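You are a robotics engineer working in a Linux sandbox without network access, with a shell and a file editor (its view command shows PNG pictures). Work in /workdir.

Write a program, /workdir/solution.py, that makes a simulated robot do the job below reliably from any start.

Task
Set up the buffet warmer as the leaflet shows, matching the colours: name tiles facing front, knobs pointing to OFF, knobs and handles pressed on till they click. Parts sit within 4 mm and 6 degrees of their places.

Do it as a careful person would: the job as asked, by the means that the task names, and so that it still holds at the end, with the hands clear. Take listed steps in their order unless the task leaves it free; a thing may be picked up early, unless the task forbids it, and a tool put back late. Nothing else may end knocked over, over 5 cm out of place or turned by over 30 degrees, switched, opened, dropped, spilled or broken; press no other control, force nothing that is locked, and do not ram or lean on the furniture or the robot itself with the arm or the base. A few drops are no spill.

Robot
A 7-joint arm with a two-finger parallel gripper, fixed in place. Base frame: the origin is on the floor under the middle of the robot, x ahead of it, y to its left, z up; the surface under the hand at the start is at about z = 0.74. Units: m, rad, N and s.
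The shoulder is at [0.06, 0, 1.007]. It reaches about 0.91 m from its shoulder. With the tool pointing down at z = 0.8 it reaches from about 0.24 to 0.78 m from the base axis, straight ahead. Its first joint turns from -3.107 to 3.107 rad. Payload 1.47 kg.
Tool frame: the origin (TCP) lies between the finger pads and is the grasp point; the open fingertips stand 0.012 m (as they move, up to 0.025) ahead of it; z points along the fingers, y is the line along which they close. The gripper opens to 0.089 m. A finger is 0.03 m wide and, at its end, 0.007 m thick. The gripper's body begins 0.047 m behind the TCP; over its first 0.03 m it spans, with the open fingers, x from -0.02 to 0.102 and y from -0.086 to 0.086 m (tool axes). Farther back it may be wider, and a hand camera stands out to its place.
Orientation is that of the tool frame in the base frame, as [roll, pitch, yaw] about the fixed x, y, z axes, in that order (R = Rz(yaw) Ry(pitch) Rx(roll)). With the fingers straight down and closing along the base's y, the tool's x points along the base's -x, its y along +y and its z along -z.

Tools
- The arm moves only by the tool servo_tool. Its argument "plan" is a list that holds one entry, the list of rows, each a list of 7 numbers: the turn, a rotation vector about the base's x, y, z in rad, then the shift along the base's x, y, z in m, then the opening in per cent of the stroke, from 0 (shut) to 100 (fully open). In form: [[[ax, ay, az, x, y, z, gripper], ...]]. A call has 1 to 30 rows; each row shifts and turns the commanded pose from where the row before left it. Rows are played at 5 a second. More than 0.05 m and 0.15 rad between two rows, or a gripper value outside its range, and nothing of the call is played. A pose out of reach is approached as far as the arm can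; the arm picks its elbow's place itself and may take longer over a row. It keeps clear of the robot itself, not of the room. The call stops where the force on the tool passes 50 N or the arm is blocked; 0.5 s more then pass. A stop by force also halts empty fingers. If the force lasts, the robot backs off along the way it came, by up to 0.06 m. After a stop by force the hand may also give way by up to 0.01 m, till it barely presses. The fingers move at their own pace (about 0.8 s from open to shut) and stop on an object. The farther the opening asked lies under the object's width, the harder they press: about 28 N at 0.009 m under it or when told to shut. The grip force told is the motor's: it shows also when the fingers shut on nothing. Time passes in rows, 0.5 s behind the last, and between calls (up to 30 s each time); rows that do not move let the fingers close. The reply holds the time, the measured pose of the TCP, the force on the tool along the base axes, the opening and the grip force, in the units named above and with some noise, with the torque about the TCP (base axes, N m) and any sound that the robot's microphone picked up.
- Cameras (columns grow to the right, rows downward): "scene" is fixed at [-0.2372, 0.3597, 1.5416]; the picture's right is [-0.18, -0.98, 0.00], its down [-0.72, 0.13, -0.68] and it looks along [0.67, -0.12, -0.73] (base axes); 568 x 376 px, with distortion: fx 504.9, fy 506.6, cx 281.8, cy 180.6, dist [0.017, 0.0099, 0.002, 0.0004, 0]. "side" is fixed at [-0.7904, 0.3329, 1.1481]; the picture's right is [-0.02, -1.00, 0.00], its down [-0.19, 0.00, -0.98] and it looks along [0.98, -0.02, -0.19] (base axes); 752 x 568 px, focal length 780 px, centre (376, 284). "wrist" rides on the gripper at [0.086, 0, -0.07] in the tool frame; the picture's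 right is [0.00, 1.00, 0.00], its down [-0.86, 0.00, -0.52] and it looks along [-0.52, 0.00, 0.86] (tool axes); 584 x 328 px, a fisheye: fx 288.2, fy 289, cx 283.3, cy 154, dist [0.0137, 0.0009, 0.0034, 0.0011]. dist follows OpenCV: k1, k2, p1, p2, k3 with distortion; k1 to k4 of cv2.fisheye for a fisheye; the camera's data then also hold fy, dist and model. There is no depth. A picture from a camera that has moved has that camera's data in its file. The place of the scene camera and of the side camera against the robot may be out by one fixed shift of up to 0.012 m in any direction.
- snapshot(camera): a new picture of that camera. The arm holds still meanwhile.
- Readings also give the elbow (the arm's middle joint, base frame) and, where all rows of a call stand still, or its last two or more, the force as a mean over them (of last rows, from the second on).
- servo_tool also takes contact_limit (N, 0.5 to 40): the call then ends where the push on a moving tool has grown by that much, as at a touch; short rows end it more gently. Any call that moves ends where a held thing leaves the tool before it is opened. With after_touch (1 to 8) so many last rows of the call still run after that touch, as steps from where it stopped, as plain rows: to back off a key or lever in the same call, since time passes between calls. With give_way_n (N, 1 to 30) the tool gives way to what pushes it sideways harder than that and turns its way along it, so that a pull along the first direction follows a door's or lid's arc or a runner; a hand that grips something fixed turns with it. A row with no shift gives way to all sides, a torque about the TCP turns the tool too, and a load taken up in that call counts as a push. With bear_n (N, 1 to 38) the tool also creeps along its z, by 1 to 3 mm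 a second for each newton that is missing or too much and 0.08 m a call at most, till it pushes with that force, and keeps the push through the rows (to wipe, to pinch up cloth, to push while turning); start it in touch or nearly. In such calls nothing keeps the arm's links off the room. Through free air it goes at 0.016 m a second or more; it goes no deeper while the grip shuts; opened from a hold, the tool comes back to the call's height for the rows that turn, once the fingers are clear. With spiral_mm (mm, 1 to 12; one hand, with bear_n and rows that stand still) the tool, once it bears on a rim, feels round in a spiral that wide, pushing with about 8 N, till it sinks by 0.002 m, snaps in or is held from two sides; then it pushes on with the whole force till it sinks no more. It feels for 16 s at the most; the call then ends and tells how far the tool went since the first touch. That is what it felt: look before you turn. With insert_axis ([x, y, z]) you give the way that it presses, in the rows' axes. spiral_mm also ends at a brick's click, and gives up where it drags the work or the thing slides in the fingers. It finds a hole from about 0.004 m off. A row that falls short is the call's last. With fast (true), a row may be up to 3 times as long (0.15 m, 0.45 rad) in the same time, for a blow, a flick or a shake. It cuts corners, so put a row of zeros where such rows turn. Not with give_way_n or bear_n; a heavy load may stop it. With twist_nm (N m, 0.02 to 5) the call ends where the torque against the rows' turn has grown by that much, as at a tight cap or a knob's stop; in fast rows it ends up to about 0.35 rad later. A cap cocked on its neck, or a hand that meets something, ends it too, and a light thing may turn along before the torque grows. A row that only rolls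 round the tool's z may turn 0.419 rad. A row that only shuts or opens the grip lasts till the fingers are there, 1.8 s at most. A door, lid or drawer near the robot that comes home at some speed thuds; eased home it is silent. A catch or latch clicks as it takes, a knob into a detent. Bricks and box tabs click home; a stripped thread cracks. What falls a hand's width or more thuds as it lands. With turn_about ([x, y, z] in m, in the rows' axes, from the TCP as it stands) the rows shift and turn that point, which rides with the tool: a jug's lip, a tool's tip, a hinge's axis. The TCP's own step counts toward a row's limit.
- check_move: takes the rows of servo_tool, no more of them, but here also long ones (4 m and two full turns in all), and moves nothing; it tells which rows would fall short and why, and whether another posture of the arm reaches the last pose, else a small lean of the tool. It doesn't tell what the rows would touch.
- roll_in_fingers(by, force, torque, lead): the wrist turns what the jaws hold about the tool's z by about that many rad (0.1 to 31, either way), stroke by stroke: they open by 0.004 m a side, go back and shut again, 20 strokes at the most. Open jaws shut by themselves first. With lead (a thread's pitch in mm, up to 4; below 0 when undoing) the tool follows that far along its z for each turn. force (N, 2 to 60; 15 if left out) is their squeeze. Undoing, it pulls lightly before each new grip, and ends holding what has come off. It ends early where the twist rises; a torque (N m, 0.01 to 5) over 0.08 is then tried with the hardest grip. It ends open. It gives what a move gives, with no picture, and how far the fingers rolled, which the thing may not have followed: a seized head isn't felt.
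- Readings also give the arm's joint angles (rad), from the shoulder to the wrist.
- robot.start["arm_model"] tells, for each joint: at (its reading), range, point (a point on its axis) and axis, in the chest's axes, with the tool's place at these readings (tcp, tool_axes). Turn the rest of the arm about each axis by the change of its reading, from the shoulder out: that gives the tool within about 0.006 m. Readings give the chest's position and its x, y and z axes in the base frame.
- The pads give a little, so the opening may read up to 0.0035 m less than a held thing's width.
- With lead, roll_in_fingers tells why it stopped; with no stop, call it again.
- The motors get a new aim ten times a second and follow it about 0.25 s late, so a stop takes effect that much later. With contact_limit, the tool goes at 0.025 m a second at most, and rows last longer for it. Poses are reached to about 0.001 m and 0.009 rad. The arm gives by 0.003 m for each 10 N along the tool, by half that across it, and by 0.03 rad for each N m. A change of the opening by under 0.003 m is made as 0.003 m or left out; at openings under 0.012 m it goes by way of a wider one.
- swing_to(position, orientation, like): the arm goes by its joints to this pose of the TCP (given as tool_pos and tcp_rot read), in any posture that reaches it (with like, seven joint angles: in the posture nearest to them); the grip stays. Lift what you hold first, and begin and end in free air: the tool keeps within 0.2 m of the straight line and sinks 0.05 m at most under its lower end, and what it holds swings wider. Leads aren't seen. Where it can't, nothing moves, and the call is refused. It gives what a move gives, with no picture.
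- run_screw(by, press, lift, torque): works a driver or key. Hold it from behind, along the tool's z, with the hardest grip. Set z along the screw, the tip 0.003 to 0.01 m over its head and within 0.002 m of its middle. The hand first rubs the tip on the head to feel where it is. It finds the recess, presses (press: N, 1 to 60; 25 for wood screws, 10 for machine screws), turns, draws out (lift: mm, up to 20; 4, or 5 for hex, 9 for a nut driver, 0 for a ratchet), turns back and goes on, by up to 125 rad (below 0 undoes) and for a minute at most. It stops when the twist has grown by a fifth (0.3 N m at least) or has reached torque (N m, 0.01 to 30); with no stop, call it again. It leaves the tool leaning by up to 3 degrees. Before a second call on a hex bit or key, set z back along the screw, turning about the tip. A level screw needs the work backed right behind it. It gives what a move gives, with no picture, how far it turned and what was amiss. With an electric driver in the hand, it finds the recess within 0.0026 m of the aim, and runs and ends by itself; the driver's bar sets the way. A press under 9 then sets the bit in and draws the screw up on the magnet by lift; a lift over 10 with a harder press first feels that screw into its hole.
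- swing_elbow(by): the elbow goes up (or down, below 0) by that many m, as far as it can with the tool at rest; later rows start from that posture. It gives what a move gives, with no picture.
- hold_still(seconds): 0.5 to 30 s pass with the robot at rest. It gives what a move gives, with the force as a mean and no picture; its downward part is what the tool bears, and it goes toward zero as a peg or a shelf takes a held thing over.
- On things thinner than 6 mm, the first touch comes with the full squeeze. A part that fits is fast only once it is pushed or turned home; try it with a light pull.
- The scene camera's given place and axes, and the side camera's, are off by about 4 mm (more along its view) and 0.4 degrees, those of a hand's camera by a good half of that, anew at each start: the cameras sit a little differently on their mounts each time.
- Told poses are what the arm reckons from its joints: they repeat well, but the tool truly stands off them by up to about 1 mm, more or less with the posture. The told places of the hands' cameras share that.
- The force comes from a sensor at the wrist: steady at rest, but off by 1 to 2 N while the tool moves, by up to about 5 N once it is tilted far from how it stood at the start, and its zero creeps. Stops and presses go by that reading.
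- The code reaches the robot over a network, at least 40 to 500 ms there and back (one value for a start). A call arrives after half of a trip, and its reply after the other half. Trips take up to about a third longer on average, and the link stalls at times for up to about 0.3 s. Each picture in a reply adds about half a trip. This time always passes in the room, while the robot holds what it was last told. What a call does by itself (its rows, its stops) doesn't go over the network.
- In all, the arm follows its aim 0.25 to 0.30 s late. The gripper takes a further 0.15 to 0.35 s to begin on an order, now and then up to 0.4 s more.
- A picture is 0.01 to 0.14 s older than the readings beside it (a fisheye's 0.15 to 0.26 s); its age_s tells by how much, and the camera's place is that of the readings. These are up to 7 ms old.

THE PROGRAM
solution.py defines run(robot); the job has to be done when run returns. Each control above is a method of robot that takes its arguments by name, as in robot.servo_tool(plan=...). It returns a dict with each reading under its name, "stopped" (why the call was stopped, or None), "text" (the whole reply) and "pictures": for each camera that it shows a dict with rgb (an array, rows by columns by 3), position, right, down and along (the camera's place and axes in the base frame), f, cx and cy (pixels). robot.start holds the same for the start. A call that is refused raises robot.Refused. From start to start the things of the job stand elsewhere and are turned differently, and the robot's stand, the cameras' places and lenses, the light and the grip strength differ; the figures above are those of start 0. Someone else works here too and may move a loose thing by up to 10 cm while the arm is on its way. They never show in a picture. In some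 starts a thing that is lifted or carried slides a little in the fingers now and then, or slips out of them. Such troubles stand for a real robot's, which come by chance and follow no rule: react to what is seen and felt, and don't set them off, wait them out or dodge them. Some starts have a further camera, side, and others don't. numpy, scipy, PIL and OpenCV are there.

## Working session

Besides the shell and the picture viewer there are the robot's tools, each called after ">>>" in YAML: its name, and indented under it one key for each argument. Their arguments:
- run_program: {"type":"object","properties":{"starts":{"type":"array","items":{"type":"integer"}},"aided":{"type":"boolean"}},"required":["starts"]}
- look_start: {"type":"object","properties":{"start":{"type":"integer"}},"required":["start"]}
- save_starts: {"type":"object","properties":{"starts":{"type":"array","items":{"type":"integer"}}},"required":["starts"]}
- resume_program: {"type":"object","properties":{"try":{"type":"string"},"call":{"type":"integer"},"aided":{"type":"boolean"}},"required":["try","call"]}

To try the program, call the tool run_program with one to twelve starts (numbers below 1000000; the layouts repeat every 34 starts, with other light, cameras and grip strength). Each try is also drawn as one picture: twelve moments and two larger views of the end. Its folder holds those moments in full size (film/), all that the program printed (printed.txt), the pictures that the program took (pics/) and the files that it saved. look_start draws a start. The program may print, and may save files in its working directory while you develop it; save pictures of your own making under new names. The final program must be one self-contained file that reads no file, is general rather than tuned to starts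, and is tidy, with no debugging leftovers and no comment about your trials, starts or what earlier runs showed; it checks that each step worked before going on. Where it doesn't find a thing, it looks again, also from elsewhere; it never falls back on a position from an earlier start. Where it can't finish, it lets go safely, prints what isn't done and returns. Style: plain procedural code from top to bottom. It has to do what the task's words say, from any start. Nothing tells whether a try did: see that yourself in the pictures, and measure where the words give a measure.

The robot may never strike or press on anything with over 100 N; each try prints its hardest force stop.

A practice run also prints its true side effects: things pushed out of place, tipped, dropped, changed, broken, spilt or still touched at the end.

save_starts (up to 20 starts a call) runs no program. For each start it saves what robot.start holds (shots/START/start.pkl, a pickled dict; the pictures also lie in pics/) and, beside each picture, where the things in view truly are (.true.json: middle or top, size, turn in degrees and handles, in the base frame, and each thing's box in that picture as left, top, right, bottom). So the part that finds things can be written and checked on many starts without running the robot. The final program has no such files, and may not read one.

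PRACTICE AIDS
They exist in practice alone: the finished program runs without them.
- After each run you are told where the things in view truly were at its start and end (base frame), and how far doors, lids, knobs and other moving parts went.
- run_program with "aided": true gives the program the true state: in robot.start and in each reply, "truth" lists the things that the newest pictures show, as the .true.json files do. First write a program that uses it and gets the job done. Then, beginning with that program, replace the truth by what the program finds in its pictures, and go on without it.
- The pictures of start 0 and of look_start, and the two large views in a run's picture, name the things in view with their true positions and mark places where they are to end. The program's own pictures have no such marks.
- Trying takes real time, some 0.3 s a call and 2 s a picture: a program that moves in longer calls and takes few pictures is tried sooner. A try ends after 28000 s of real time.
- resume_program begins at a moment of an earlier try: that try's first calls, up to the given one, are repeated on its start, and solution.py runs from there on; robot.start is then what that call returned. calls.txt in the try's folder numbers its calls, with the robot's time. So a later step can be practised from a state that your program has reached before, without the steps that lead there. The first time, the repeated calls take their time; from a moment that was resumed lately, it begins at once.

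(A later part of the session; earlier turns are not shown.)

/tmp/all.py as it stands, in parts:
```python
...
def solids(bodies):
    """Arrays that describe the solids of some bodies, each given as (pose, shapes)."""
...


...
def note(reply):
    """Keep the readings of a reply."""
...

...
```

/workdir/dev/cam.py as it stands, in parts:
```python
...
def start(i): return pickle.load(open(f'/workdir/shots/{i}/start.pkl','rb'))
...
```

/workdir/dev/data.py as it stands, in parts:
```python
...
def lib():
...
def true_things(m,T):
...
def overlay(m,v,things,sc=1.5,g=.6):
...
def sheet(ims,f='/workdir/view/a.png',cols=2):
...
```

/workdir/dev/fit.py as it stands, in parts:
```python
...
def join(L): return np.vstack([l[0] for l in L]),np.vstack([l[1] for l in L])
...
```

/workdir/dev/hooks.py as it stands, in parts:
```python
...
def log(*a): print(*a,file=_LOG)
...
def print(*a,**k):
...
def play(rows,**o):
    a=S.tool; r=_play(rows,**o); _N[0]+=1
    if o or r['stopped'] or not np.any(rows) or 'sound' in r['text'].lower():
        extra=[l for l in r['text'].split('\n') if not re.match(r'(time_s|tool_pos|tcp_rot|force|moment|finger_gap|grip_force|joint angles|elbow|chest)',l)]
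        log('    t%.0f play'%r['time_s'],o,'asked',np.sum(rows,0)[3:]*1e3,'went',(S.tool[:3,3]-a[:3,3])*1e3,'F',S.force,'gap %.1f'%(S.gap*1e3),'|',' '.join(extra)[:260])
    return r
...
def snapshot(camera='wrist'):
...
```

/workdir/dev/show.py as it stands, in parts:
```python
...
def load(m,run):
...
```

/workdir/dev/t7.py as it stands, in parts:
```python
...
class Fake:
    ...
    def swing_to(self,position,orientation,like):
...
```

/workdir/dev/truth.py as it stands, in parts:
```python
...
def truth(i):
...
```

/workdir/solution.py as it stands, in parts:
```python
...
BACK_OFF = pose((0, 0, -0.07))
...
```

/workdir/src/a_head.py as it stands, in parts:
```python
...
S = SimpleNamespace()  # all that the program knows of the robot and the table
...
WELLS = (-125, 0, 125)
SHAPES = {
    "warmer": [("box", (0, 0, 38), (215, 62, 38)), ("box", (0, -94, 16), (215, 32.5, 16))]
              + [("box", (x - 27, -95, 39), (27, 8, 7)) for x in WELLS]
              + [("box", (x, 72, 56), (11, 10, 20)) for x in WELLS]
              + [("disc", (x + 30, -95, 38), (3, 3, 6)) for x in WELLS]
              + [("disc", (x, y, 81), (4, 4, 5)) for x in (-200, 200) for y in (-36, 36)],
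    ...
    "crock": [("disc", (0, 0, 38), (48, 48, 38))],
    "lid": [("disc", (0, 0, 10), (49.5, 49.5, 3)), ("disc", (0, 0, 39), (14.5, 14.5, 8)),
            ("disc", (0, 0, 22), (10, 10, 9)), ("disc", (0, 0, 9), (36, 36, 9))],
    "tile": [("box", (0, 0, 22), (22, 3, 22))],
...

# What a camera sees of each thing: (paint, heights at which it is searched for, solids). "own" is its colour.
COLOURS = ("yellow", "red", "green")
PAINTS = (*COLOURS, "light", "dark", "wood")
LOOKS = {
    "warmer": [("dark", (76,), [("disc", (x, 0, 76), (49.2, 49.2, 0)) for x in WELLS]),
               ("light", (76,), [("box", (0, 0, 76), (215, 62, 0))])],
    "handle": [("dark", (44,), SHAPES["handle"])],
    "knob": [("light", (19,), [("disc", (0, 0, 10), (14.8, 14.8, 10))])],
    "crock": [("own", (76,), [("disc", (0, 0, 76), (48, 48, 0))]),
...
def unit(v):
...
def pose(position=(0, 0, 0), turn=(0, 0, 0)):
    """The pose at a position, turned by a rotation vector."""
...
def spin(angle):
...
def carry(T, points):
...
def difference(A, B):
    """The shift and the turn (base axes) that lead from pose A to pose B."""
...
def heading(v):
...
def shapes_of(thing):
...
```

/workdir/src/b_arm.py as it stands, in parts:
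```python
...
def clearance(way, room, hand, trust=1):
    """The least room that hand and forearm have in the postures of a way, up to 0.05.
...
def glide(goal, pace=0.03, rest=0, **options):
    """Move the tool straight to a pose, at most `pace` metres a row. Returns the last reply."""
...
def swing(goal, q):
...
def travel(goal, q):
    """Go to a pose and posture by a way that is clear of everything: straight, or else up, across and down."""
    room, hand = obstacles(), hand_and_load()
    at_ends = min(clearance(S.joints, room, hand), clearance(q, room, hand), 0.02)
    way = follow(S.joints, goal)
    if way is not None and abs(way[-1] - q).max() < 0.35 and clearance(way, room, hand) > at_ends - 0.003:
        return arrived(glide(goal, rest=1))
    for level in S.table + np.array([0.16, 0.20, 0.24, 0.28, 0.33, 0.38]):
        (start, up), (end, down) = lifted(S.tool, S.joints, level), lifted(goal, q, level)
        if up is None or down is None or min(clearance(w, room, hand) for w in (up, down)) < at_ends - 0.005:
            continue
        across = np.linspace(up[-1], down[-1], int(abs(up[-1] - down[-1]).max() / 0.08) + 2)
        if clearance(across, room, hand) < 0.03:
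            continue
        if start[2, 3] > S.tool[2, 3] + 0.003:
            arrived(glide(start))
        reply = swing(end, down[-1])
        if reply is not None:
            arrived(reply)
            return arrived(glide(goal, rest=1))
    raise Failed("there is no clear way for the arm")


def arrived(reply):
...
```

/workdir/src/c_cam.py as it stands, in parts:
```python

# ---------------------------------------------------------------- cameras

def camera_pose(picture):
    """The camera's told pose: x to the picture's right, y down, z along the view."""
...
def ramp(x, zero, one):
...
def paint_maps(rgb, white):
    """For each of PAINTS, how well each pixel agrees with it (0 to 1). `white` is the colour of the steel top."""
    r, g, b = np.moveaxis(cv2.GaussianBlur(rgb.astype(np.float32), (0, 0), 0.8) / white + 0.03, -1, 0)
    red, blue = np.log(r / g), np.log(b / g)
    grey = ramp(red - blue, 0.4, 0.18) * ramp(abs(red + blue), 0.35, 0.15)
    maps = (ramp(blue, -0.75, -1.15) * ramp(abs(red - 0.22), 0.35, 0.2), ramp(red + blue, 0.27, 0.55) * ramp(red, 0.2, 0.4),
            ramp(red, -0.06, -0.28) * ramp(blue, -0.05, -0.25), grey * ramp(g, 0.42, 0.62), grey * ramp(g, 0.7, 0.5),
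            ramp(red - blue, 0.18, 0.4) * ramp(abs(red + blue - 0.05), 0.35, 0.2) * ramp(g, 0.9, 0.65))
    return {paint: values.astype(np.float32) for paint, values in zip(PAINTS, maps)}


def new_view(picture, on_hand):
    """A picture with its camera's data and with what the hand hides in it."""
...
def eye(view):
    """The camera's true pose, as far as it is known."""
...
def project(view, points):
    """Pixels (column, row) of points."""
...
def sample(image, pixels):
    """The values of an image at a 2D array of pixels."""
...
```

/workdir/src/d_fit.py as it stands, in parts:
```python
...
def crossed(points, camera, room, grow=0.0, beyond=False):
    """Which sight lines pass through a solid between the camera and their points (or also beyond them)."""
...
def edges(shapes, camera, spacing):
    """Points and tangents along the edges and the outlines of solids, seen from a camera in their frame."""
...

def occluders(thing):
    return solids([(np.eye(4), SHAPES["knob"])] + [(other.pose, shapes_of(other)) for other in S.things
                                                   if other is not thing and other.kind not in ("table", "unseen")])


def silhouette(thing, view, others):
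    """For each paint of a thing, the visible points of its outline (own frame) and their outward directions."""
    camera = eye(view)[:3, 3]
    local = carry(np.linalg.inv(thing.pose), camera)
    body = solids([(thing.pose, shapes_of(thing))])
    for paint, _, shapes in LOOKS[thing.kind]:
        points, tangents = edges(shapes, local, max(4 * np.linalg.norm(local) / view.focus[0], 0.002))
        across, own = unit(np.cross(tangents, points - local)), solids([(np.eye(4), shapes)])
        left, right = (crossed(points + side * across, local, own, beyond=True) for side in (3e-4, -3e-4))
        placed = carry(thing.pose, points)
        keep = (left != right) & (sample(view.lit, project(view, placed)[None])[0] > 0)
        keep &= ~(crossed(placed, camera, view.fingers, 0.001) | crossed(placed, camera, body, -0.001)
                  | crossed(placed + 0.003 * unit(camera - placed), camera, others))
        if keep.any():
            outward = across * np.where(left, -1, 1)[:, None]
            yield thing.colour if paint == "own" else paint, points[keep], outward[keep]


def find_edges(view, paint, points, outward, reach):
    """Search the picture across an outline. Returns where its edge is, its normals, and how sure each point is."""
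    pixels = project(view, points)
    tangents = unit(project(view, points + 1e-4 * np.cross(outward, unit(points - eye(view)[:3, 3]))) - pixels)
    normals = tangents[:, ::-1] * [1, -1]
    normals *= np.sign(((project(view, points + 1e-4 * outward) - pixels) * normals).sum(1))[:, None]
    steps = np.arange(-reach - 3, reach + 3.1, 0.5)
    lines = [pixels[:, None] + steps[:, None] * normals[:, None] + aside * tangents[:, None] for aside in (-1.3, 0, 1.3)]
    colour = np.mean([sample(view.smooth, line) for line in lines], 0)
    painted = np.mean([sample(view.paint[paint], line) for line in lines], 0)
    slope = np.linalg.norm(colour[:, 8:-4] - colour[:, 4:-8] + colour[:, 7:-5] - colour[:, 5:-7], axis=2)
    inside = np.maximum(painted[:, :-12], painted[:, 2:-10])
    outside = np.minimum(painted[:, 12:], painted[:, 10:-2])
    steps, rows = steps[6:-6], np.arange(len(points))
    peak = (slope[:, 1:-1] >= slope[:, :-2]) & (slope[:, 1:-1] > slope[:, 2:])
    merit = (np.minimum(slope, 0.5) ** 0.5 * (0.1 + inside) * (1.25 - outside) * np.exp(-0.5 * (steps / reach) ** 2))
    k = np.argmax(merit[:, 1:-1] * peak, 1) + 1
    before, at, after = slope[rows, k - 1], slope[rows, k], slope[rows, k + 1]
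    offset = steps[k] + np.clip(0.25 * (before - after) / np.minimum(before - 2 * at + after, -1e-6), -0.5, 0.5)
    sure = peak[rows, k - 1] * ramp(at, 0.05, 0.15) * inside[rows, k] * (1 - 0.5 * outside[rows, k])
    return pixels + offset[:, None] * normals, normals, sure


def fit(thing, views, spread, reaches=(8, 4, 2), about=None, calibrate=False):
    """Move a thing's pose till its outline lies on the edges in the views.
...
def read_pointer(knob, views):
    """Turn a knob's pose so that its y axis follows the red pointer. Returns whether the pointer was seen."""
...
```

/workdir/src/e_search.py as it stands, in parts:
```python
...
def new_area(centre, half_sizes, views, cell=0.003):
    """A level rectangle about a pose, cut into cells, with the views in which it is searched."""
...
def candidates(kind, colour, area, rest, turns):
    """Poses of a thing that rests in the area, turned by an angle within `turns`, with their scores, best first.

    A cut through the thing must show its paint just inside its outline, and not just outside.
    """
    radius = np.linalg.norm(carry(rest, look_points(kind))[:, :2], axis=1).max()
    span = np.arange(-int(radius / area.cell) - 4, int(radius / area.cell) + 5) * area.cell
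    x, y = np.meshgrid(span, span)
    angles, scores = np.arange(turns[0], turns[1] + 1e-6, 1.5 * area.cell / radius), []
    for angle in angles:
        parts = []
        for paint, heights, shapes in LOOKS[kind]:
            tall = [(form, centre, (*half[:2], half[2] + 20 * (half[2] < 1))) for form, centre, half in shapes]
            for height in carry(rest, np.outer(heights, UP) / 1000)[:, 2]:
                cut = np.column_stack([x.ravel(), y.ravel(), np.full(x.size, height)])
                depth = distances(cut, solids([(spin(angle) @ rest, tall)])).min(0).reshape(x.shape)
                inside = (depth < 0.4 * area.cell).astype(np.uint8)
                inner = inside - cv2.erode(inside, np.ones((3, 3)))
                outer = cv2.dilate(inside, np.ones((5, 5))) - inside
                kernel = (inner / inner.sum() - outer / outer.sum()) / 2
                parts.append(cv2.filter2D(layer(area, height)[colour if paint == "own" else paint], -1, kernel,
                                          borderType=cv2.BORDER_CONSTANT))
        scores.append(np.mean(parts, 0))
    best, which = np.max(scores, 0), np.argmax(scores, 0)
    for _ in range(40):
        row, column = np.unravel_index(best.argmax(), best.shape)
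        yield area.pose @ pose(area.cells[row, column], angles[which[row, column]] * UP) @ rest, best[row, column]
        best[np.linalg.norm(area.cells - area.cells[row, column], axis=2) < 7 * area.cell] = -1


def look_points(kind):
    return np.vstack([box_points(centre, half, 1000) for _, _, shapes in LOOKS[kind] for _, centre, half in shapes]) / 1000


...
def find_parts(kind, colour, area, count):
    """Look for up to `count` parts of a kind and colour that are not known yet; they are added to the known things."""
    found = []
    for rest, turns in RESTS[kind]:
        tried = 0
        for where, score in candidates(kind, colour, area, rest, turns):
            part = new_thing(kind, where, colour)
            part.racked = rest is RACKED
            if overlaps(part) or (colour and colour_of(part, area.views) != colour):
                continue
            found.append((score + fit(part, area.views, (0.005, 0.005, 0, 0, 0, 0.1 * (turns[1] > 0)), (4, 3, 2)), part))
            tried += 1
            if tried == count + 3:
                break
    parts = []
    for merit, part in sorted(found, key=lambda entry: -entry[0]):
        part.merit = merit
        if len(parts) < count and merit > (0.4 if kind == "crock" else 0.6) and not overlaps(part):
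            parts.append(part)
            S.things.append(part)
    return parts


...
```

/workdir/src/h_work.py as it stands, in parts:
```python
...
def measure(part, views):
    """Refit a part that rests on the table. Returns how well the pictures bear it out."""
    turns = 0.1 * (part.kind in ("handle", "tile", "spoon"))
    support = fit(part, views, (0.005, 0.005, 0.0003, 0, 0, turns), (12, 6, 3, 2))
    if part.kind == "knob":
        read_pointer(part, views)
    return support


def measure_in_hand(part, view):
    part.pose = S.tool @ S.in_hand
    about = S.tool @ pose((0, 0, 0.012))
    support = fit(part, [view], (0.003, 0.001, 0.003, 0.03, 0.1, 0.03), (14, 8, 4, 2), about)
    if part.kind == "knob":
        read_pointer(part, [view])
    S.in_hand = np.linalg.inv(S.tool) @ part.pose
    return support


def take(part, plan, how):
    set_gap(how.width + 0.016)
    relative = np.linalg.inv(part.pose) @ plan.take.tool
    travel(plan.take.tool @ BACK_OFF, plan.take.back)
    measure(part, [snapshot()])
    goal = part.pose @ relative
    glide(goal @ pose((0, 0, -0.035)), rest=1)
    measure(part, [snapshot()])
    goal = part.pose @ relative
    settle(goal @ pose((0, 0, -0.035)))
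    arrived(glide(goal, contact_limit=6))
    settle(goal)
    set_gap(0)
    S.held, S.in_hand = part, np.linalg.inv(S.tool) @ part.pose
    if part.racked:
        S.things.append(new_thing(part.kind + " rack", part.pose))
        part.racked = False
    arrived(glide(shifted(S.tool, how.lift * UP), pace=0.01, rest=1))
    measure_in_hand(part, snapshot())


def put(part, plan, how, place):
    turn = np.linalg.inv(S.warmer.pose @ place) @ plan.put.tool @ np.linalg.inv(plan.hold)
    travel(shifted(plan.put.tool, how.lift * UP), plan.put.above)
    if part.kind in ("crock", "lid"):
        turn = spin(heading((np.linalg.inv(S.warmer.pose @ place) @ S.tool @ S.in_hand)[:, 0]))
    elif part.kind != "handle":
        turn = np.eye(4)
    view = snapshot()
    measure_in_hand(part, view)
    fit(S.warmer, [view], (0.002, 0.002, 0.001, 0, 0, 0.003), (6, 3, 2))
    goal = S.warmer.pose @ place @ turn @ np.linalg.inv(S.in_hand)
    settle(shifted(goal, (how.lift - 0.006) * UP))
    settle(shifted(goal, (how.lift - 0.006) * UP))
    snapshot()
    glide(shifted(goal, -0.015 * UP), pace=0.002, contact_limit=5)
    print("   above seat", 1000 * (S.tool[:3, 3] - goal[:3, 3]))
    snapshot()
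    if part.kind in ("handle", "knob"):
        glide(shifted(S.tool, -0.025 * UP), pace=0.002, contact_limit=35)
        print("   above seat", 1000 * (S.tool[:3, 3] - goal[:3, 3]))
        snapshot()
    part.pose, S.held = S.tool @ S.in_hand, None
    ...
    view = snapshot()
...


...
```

View /workdir/view/a.png

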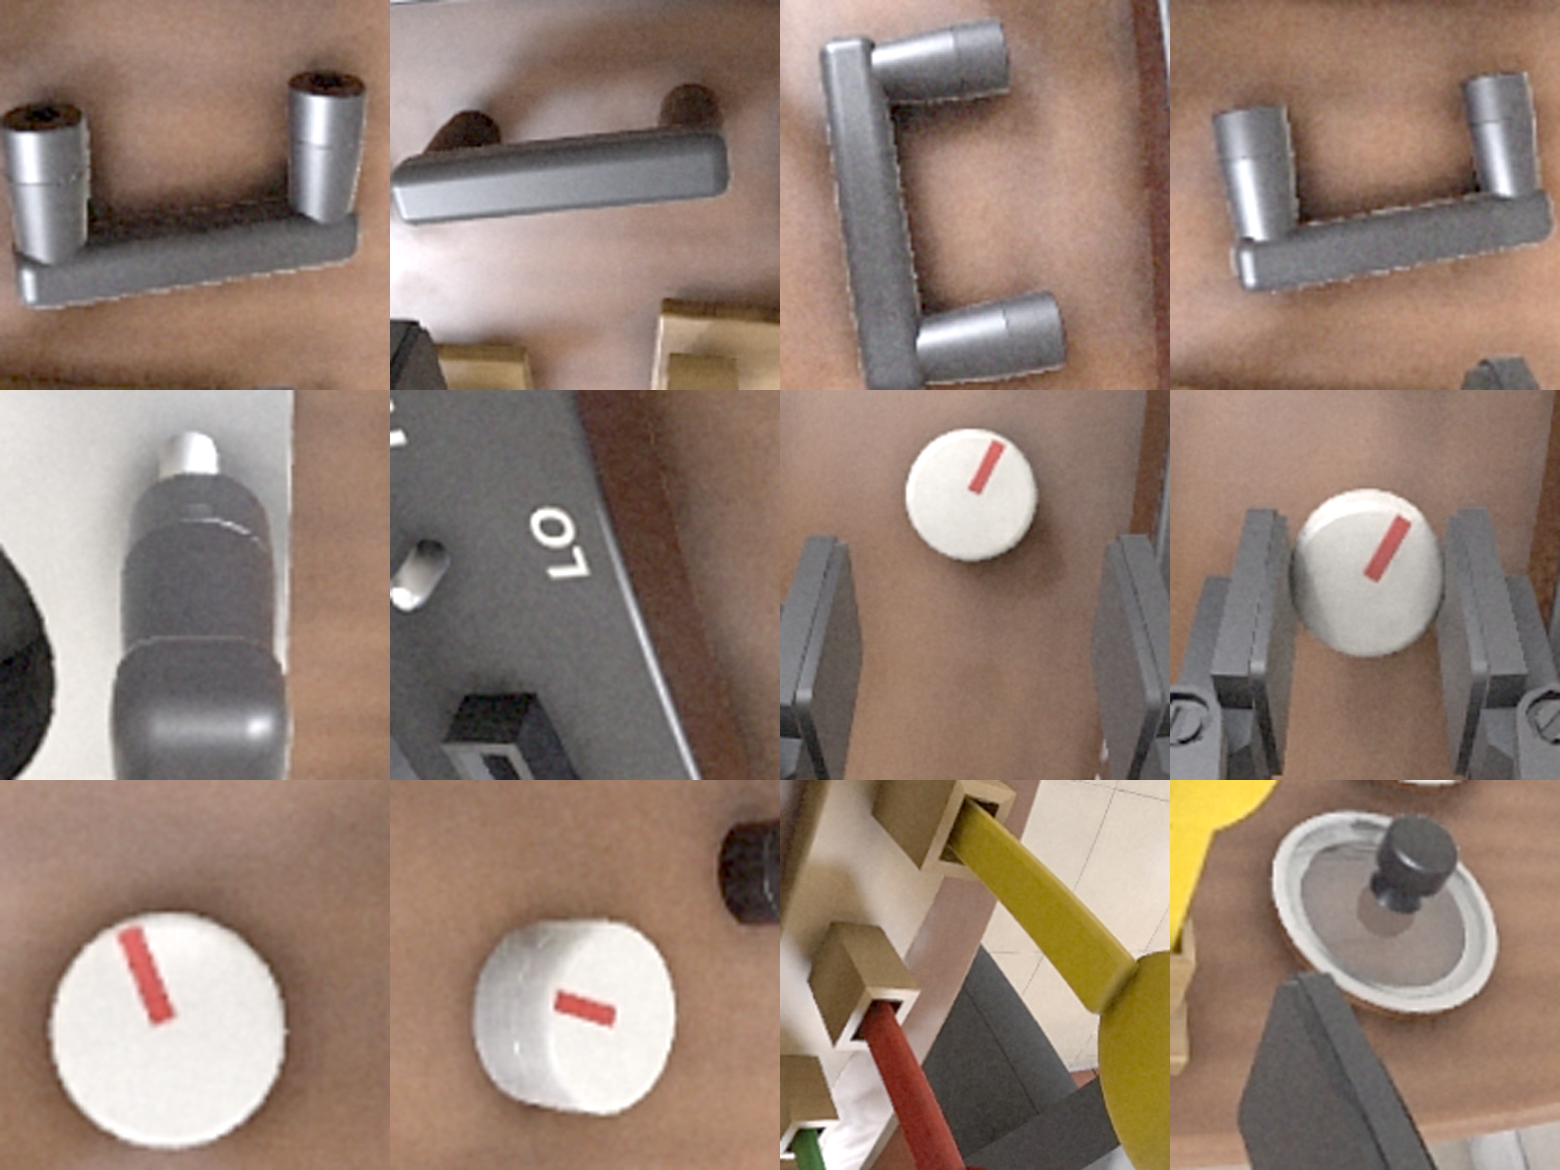

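```bash
cd /workdir && python - <<'E'
s=open('src/c_cam.py').read()
s=s.replace("grey * ramp(g, 0.42, 0.62), grey * ramp(g, 0.7, 0.5),","grey * ramp(g, 0.42, 0.62),\n            np.maximum(grey * ramp(g, 0.85, 0.6), ramp(r + g + b, 0.75, 0.5)),")
open('src/c_cam.py','w').write(s)
s=open('src/d_fit.py').read()
s=s.replace('''    for paint, _, shapes in LOOKS[thing.kind]:
        points, tangents = edges(''','''    for paint, _, rounding, shapes in LOOKS[thing.kind]:
        shapes = [(form, centre, np.subtract(half, rounding)) for form, centre, half in shapes]
        points, tangents = edges(''')
a=s.index("        placed = carry(thing.pose, points)\n"); b=s.index("def find_edges")
s=s[:a]+'''        outward = (across * np.where(left, -1, 1)[:, None])[left != right]
        if not len(outward):
            continue
        points = points[left != right] + outward * rounding / 1000
        placed = carry(thing.pose, points)
        keep = sample(view.lit, project(view, placed)[None])[0] > 0
        keep &= ~(crossed(placed, camera, view.fingers, 0.001) | crossed(placed, camera, body, -0.003)
                  | crossed(placed + 0.003 * unit(camera - placed), camera, others))
        if keep.any():
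            yield thing.colour if paint == "own" else paint, points[keep], outward[keep]


'''+s[b:]
s=s.replace('''    body = solids([(thing.pose, shapes_of(thing))])
''','''    body = solids([(thing.pose, shapes_of(thing))])
''')
open('src/d_fit.py','w').write(s)
s=open('src/e_search.py').read()
s=s.replace("for paint, heights, shapes in LOOKS","for paint, heights, _, shapes in LOOKS").replace("for _, _, shapes in LOOKS","for *_, shapes in LOOKS")
open('src/e_search.py','w').write(s)
import re
s=open('src/a_head.py').read()
a=s.index('LOOKS = {'); b=s.index('# ------',a)
t=re.sub(r'(\("\w+", \([\d, ]+\)), ',r'\1, 0, ',s[a:b])
t=re.sub(r'(\("(?:disc|box)", \([\d, ]+\)), 0, ',r'\1, ',t)
s=s[:a]+t+s[b:]
s=s.replace("(paint, heights at which it is searched for, solids). \"own\" is its colour.","(paint, heights at which it is searched for, radius of its edges, solids).\n# The paint \"own\" is the thing's colour.")
open('src/a_head.py','w').write(s); print(t)
E
cat > dev/shape.py <<'E'
from data import *
from show import load, ready
from scipy.spatial import cKDTree
from scipy.optimize import least_squares
import cam
m=lib(); S=m.S
def old_run(run,i):
    """views of an exploration run"""
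    st=start(i); m.note(st); S.mount_error=np.eye(4); S.white=None; S.things=[]
    S.mount=np.linalg.inv(S.tool)@m.camera_pose(st['pictures']['wrist']); S.white=m.new_view(st['pictures']['wrist'],True).white; V=[]
    for f in sorted(glob.glob(f'/workdir/runs/{run}/pics/*wrist.png'))[1:]:
        p=cam.load(f); S.tool=m.camera_pose(p)@np.linalg.inv(S.mount); V.append(m.new_view(p,True))
    TT=true_things(m,truth(i)); S.things=TT; w=[t for t in TT if t.kind=='warmer'][0]
    m.fit(w,V[:8],[.01,.01,.003,0,0,.05],(8,4,2,2),calibrate=True)
    for t in TT:
        if t is not w: t.pose[2,3]+=w.pose[2,3]-.74
    return V,TT,w
def shape_fit(kind,looks,x0,cases,rounds=(4,2,2),spread=[.003,.003,0,0,0,.05]):
    """cases: (thing, view) pairs, each with own x y yaw"""
    x=np.array(x0,float); spread=np.array(spread); fr=np.flatnonzero(spread)
    for reach in rounds:
        m.LOOKS[kind]=looks(x); obs=[]
        for t,V in cases:
            m.fit(t,V,spread,(reach,reach)); oth=m.occluders(t)
            for v in V:
                f=[m.find_edges(v,p,m.carry(t.pose,P),o@t.pose[:3,:3].T,reach) for p,P,o in m.silhouette(t,v,oth)]
                if f: px,n,su=[np.concatenate(a) for a in zip(*f)]; obs.append((t,v,oth,px[su>.25],n[su>.25]))
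        def res(x,dp=None):
            m.LOOKS[kind]=looks(x); r=[]
            for t,v,oth,px,n in obs:
                P0=t.pose
                if dp is not None: t.pose=m.pose(P0[:3,3]+dp[:3],dp[3:])@m.pose(-P0[:3,3])@P0
                Q=np.vstack([m.project(v,m.carry(t.pose,P)) for p,P,o in m.silhouette(t,v,oth)]); t.pose=P0
                k=cKDTree(Q).query(px)[1]; r.append(((Q[k]-px)*n).sum(1))
            return r
        r0=res(x); cat=np.concatenate; J=[(cat(res(x+.2*e))-cat(res(x-.2*e)))/.4 for e in np.eye(len(x))]; r=cat(r0)
        for k in fr:
            d=(cat(res(x,np.eye(6)[k]*spread[k]/30))-r)*30
            for t,V in cases: J.append(d*cat([np.full(len(a),o[0] is t) for a,o in zip(r0,obs)]))
        J=np.array(J).T; ok=abs(J[:,:len(x)]).max(1)<8; dx=np.zeros(J.shape[1])
        for _ in range(8):
            w=ok/(1+((r+J@dx)/.7)**2)**2; H=J.T@(w[:,None]*J)+np.eye(len(dx))*.5; dx=-np.linalg.solve(H,J.T@(w*r))
        x=x+dx[:len(x)]; print(kind,x,'med %.2f'%np.median(abs(r)),len(r))
    m.LOOKS[kind]=looks(x); print('   sd',np.sqrt(np.diag(np.linalg.inv(H)))[:len(x)]*.5)
    return x
def near(t,V,d=.27): return [v for v in V if np.linalg.norm(v.told[:3,3]-t.pose[:3,3])<d and v.open[tuple(np.clip(m.project(v,t.pose[:3,3])[::-1].astype(int),0,[327,583]))]]
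if __name__=='__main__':
    V,TT,w=old_run('006_start19',19)
    A=m.new_area(w.pose@m.pose((.1,-.18,0)),(.2,.08),V[:9]); H=m.find_parts('handle',None,A,2); print([h.pose[:3,2] for h in H])
    shape_fit('handle',lambda x:[('dark',(44,),x[0],[('box',(0,0,x[1]),(x[2],x[3],x[4]))]+[('disc',(s*x[5],0,7),(x[6],x[6],7)) for s in(-1,1)]+[('disc',(s*x[5],0,25),(x[7],x[7],15)) for s in(-1,1)])],[2,40.5,46,8.5,5.5,36,9.5,8.5],[(h,near(h,V)) for h in H],(3,2,2,2))
    shape_fit('knob',lambda x:[('light',(19,),x[0],[('disc',(0,0,x[1]/2),(x[2],x[2],x[1]/2))])],[1,20,15],[(t,near(t,V)) for t in TT if t.kind=='knob'],spread=[.003,.003,0,0,0,0])
    shape_fit('tile',lambda x:[('own',(19,),x[0],[('box',(0,0,x[1]/2),(x[2],x[3],x[1]/2))])],[.5,44,22,3],[(t,near(t,V)) for t in TT if t.kind=='tile'])
    shape_fit('spoon',lambda x:[('own',(19,),0,[('box',(0,0,42),(x[0],x[1],42)),('bowl',(0,x[2],x[3]),(x[4],x[5],x[6]))])],[6,3,0,104,17,3.5,24],[(t,near(t,V,.33)) for t in TT if t.kind=='spoon'],(6,4,3,2),[.004,.004,0,.03,.03,.05])
    for t in TT:
        if t.kind in('spoon','tile'): print(t.kind,np.degrees(m.difference(np.eye(4),t.pose)[1]),t.pose[:3,2]*100)
    shape_fit('lid',lambda x:[('light',(12,),0,[('disc',(0,0,x[0]),(x[1],x[1],x[2]))]),('dark',(45,),x[3],[('disc',(0,0,x[4]),(x[5],x[5],x[6]))])],[11,49.5,1.5,2,39,14.5,8],[(t,near(t,V,.3)) for t in TT if t.kind=='lid'],spread=[.003,.003,0,0,0,0])
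    ims=[overlay(m,V[k],[t for t in S.things if t.kind!='warmer'],1.4) for k in (7,8,15,16)]; sheet(ims)
E
python dev/shape.py
```

```text
LOOKS = {
    "warmer": [("dark", (76,), 0, [("disc", (x, 0, 76), (49.2, 49.2, 0)) for x in WELLS]),
               ("light", (76,), 0, [("box", (0, 0, 76), (215, 62, 0))])],
    "handle": [("dark", (44,), 0, SHAPES["handle"])],
    "knob": [("light", (19,), 0, [("disc", (0, 0, 10), (14.8, 14.8, 10))])],
    "crock": [("own", (76,), 0, [("disc", (0, 0, 76), (48, 48, 0))]),
              ("light", (76,), 0, [("disc", (0, 0, 76), (43.3, 43.3, 0))])],
    "lid": [("light", (12,), 0, [("disc", (0, 0, 12), (49.5, 49.5, 0.7))]), ("dark", (45,), 0, SHAPES["lid"][1:2])],
    "tile": [("own", (24, 39), 0, SHAPES["tile"])],
    "spoon": [("own", (60, 104), 0, SHAPES["spoon"])],
    "leaflet": [("light", (6,), 0, [("box", (0, 0, 151), (212, 0.5, 152))])],
    "table": [("wood", (0,), 0, [("box", (0, 0, 0), (619, 235, 0))])],
}



[array([0., 0., 1.]), array([-0.58, -0.81,  0.  ])]
handle [ 1.7  41.26 45.57  8.47  5.75 36.1   9.76  8.8 ] med 0.56 836
handle [ 1.48 41.34 45.45  8.41  5.76 36.06  9.74  8.84] med 0.39 797
handle [ 1.26 41.32 45.38  8.35  5.76 36.07  9.71  8.83] med 0.39 800
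handle [ 0.93 41.41 45.15  8.27  5.71 36.09  9.64  8.96] med 0.39 802
   sd [0.07 0.06 0.05 0.04 0.04 0.04 0.03 0.04]
knob [ 1.21 20.58 14.87] med 0.46 462
knob [ 2.07 21.24 14.88] med 0.40 443
knob [ 2.68 21.59 14.93] med 0.40 427
   sd [0.15 0.11 0.03]
tile [ 0.6  44.3  22.05  3.05] med 0.23 548
tile [ 0.71 44.48 22.08  3.06] med 0.20 541
tile [ 0.74 44.68 22.08  3.06] med 0.21 543
   sd [0.14 0.12 0.05 0.02]
spoon [  5.49   2.66  -1.35 105.14  17.08   3.51  23.96] med 0.94 1168
spoon [  5.49   2.55  -1.76 105.27  17.05   3.74  23.87] med 0.45 1152
spoon [  5.48   2.54  -2.33 105.49  17.01   3.28  23.66] med 0.37 1080
spoon [  5.45   2.55  -2.63 105.48  16.99   2.47  23.73] med 0.29 980
   sd [0.03 0.03 0.06 0.04 0.04 0.13 0.05]
tile [  0.     0.   -45.97] [  0.   0. 100.]
spoon [  0.18   0.14 -51.57] [  0.08  -0.37 100.  ]
tile [  0.     0.   -46.38] [  0.   0. 100.]
spoon [  0.33   0.05 -50.94] [ -0.16  -0.55 100.  ]
tile [  0.     0.   -46.05] [  0.   0. 100.]
spoon [  0.22   0.03 -51.43] [ -0.11  -0.35 100.  ]
lid [13.53 48.68  1.96  1.5  39.72 14.54  8.26] med 0.30 259
lid [14.32 48.55  1.7   0.87 40.13 14.41  8.68] med 0.16 249
lid [14.42 48.58  1.49  0.43 39.76 14.43  8.84] med 0.15 245
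   sd [0.18 0.08 0.26 0.62 0.37 0.07 0.43]
```

View /workdir/view/a.png

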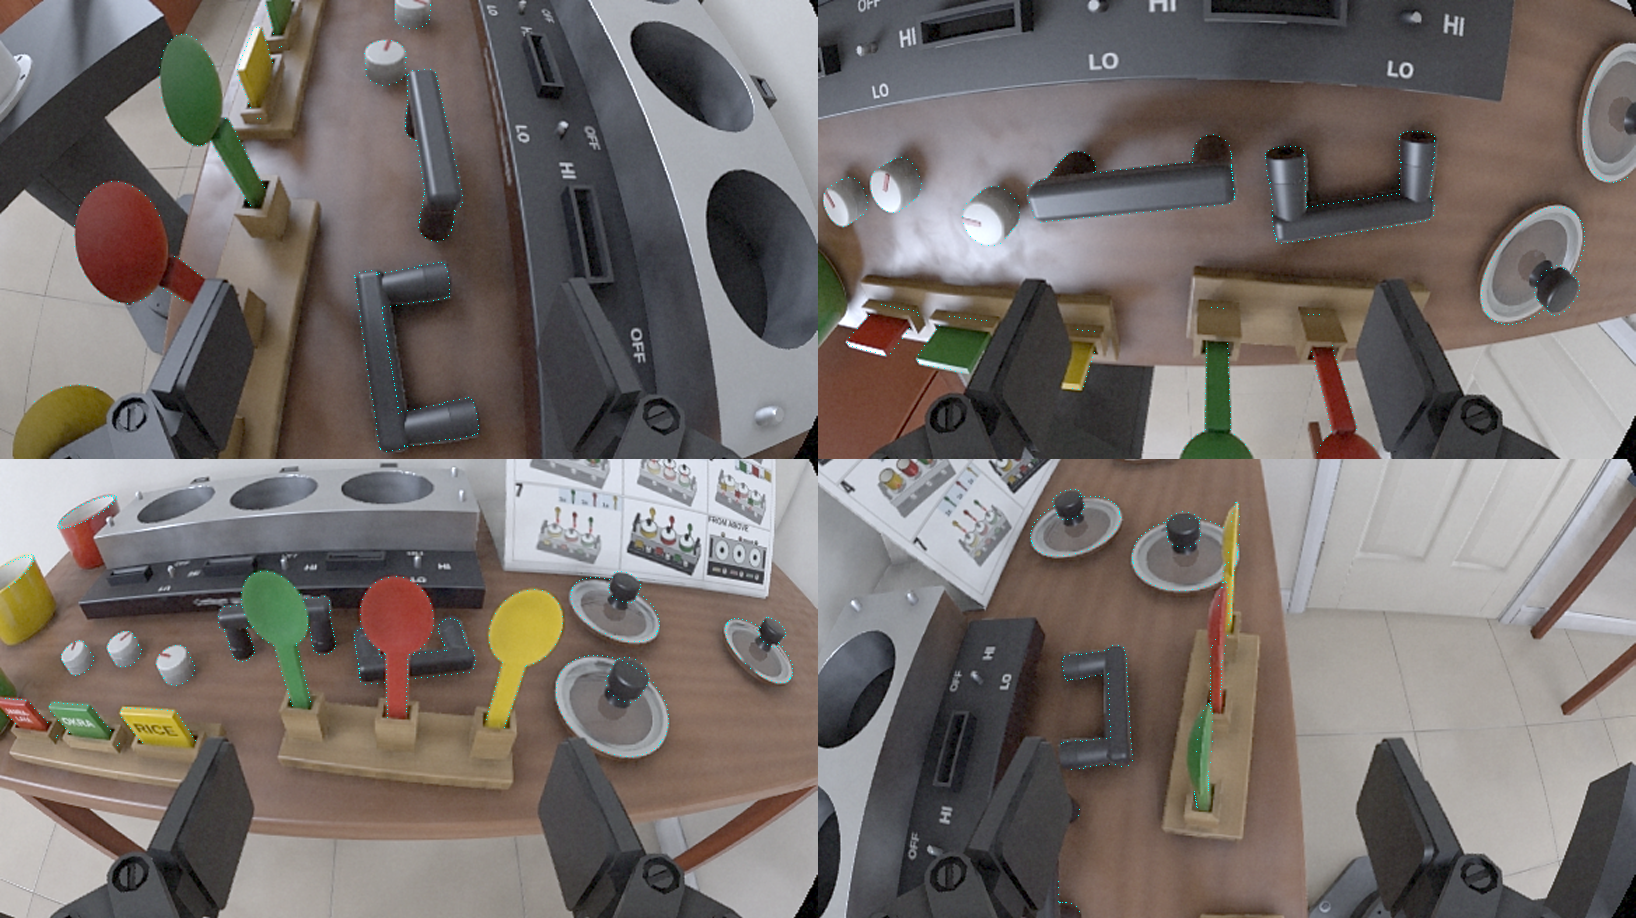

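```bash
cd /workdir && python - <<'E'
s=open('src/a_head.py').read()
a=s.index('LOOKS = {'); b=s.index('    "leaflet": [("light"')
s=s[:a]+'''LOOKS = {
    "warmer": [("dark", (75,), 0, [("disc", (x, 0, 75.2), (49.2, 49.2, 0)) for x in WELLS]),
               ("light", (75,), 0, [("box", (0, 0, 75.2), (215, 62, 0))])],
    "handle": [("dark", (44,), 1.8, [("box", (0, 0, 40.3), (45.6, 8.5, 5.7))]
                + [("disc", (x, 0, z), (r, r, h)) for x in (-36, 36) for z, r, h in ((7, 9.6, 7), (24, 8.7, 15))])],
    "knob": [("light", (19,), 2, [("disc", (0, 0, 10.1), (14.9, 14.9, 10.1))])],
    "crock": [("own", (76,), 0, [("disc", (0, 0, 76), (48, 48, 0))]),
              ("light", (76,), 0, [("disc", (0, 0, 76), (43.3, 43.3, 0))])],
    "lid": [("light", (13,), 0, [("disc", (0, 0, 13.2), (48.7, 48.7, 1.4))]),
            ("dark", (45,), 1, [("disc", (0, 0, 39), (14.5, 14.5, 8.3))])],
    "tile": [("own", (24, 39), 0.5, SHAPES["tile"])],
    "spoon": [("own", (60, 104), 0, [("box", (0, 0, 42), (5.5, 2.6, 42)), ("bowl", (0, -2.3, 104.2), (17, 2.7, 23.8))])],
'''+s[b:]
s=s.replace('''    "lid": [("disc", (0, 0, 10), (49.5, 49.5, 3)), ("disc", (0, 0, 39), (14.5, 14.5, 8)),
            ("disc", (0, 0, 22), (10, 10, 9)), ("disc", (0, 0, 9), (36, 36, 9))],''','''    "lid": [("disc", (0, 0, 13), (49.5, 49.5, 2)), ("disc", (0, 0, 39), (14.5, 14.5, 8)),
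            ("disc", (0, 0, 23), (9, 9, 8)), ("disc", (0, 0, 8), (41, 41, 8))],''')
open('src/a_head.py','w').write(s)
s=open('src/d_fit.py').read()
a=s.index('def occluders'); b=s.index('def silhouette')
s=s[:a]+'''def occluders(thing):
    bodies = [(other.pose, shapes_of(other)) for other in S.things if other is not thing and other.kind not in ("table", "unseen")]
    return solids([(np.eye(4), SHAPES["knob"]), (thing.pose, shapes_of(thing)[len(SHAPES[thing.kind]):]), *bodies])


'''+s[b:]
s=s.replace("body = solids([(thing.pose, shapes_of(thing))])","body = solids([(thing.pose, SHAPES[thing.kind])])")
open('src/d_fit.py','w').write(s)

s=open('src/b_arm.py').read()
s=s.replace("clearance(q, room, hand), 0.02)","clearance(q, room, hand), 0.02)").replace("< at_ends - 0.005:","< min(at_ends - 0.002, 0.008):")
open('src/b_arm.py','w').write(s)

s=open('src/h_work.py').read()
s=s.replace("(0.003, 0.001, 0.003, 0.03, 0.1, 0.03), (14, 8, 4, 2), about)","(0.003, 0, 0.003, 0.03 * (part.kind == \"crock\"), 0.1, 0), (14, 8, 4, 2), about)")
s=s.replace('''    if part.kind == "knob":
        read_pointer(part, [view])
    S.in_hand = np.linalg.inv(S.tool) @ part.pose
''','''    if part.kind == "knob":
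        read_pointer(part, [view])
    part.pose = S.tool @ S.in_hand
''')
s=s.replace('''    S.held, S.in_hand = part, np.linalg.inv(S.tool) @ part.pose
''','''    S.held, S.in_hand = part, np.linalg.inv(plan.hold)
    if part.kind == "knob":
        S.in_hand = S.in_hand @ spin(heading((plan.hold @ np.linalg.inv(S.tool) @ part.pose)[:, 0]))
''')
s=s.replace('''        part.racked = False
''','''        part.racked = False
    measure_in_hand(part, snapshot())
''')
s=s.replace('''    if part.kind in ("crock", "lid"):
        turn = spin(heading((np.linalg.inv(S.warmer.pose @ place) @ S.tool @ S.in_hand)[:, 0]))
    elif part.kind != "handle":
        turn = np.eye(4)
''','')
s=s.replace('''    travel(plan.take.tool @ BACK_OFF, plan.take.back)
''','''    travel(plan.take.tool @ BACK_OFF, plan.take.back)
    relative = plan.hold if part.kind == "knob" else relative
''')
s=s.replace('''    goal = part.pose @ relative
    glide(goal @ pose((0, 0, -0.035)), rest=1)''','''    goal = part.pose @ relative
    arrived(glide(goal @ pose((0, 0, -0.035)), rest=1))''')
open('src/h_work.py','w').write(s)
s=open('src/e_search.py').read()
s=s.replace('''            parts.append(part)
''','''            if kind == "knob":
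                read_pointer(part, area.views)
            parts.append(part)
''')
open('src/e_search.py','w').write(s)
s=open('dev/hooks.py').read()
s=s.replace("(time_s|tool_pos|tcp_rot|force|moment|finger_gap|grip_force|joint angles|elbow|chest)","(time_s|tool_pos|tcp_rot|force:|moment|finger_gap|grip_force|joint angles|elbow|chest|joints allow|mean force|stopped in)").replace("' '.join(extra)[:260]","(r['stopped'] or '')[:60],' '.join(extra)[:260]")
s+='''def swing(goal,q):
    try:
        a=S.joints; r=note(S.robot.swing_to(position=goal[:3, 3].tolist(), like=q.tolist(),orientation=Rotation.from_matrix(goal[:3, :3]).as_euler("xyz").tolist()))
        if abs(S.joints-q).max()>.3: log('    swing ended in',S.joints,'wanted',q)
        return r
    except S.robot.Refused as e:
        log('    swing refused',S.joints,q,str(e)[:200]); return None
'''
open('dev/hooks.py','w').write(s)
E
cat src/*.py dev/hooks.py dev/run_first.py > solution.py; python -c "import solution"
```

```text
(no output)
```

>>> run_program:
  starts: [7]

```text
start 7: the program ran to its end; ended at 253 s after 158 calls; force stops 0; side effects: bw dial is still touched; picture: runs/011_start7/film.png
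truly, at the start (base frame, m): buffet warmer middle [0.618, 0.261, 0.783], turned -44.0 degrees; yellow crock middle [0.351, 0.465, 0.778], turned 47.0 degrees; crock lid middle [0.659, -0.069, 0.763], turned 45.0 degrees; yellow name tile middle [0.436, 0.114, 0.774], turned -39.0 degrees; yellow buffet spoon middle [0.578, -0.031, 0.816], turned -52.0 degrees; red crock middle [0.448, 0.556, 0.778], turned 15.0 degrees; crock lid middle [0.856, -0.161, 0.763], turned 63.0 degrees; red name tile middle [0.32, 0.209, 0.774], turned -39.0 degrees; red buffet spoon middle [0.541, 0.016, 0.816], turned -52.0 degrees; green crock middle [0.238, 0.351, 0.778], turned -100.0 degrees; crock lid middle [0.785, -0.036, 0.763], turned 45.0 degrees; green name tile middle [0.378, 0.162, 0.774], turned -39.0 degrees; green buffet spoon middle [0.504, 0.063, 0.816], turned -52.0 degrees; white heat knob middle [0.369, 0.3, 0.75], turned -40.0 degrees; white heat knob middle [0.408, 0.259, 0.75], turned -97.0 degrees; white heat knob middle [0.458, 0.217, 0.75], turned 25.0 degrees
truly, at the end (base frame, m): buffet warmer middle [0.618, 0.261, 0.783], turned -44.0 degrees; yellow crock middle [0.351, 0.465, 0.778], turned 47.0 degrees; crock lid middle [0.659, -0.069, 0.763], turned 45.0 degrees; yellow name tile middle [0.436, 0.114, 0.774], turned -39.0 degrees; yellow buffet spoon middle [0.578, -0.031, 0.816], turned -52.0 degrees; red crock middle [0.448, 0.556, 0.778], turned 15.0 degrees; crock lid middle [0.856, -0.161, 0.763], turned 63.0 degrees; red name tile middle [0.32, 0.209, 0.774], turned -39.0 degrees; red buffet spoon middle [0.541, 0.016, 0.816], turned -52.0 degrees; green crock middle [0.238, 0.351, 0.778], turned -100.0 degrees; crock lid middle [0.785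, -0.036, 0.763], turned 45.0 degrees; green name tile middle [0.378, 0.162, 0.774], turned -39.0 degrees; green buffet spoon middle [0.504, 0.063, 0.816], turned -52.0 degrees; white heat knob middle [0.589, 0.189, 0.782], turned -50.0 degrees; white heat knob middle [0.351, 0.215, 1.098], turned -97.0 degrees; white heat knob middle [0.5, 0.276, 0.782], turned -45.0 degrees
table 0.87286705
leaflet 1.1293553
handle None cost 0.5 [-200.     2.3  129.4] r[122.  122.  -10.7]
   above seat [0.5 0.9 0.7]
   above seat [ 1.2  1.8 -3.2]
handle None cost 0.5 [200.   -2.3 129.4] r[-122.  -122.   -10.7]
   above seat [ 0.3 -0.3 10.4]
   above seat [3.4 0.  9.9]
knob None cost 2.5 [ -92.1 -105.9   65.6] r[-125.6   96.4   33.7]
   above seat [ 0.1 -0.8  0.9]
   above seat [-0.4 -0.7 -0.5]
knob None cost 3.1 [ 27.7 -97.3  64.5] r[-162.2  -67.2  -14.2]
   above seat [0.8 0.7 0.2]
   above seat [ 2.2  0.9 -7.3]
knob None cost 1.3 [ 160.7 -104.8   65.6] r[ -76.4 -132.3  -20.5]
FAILED there is no clear way for the arm
```

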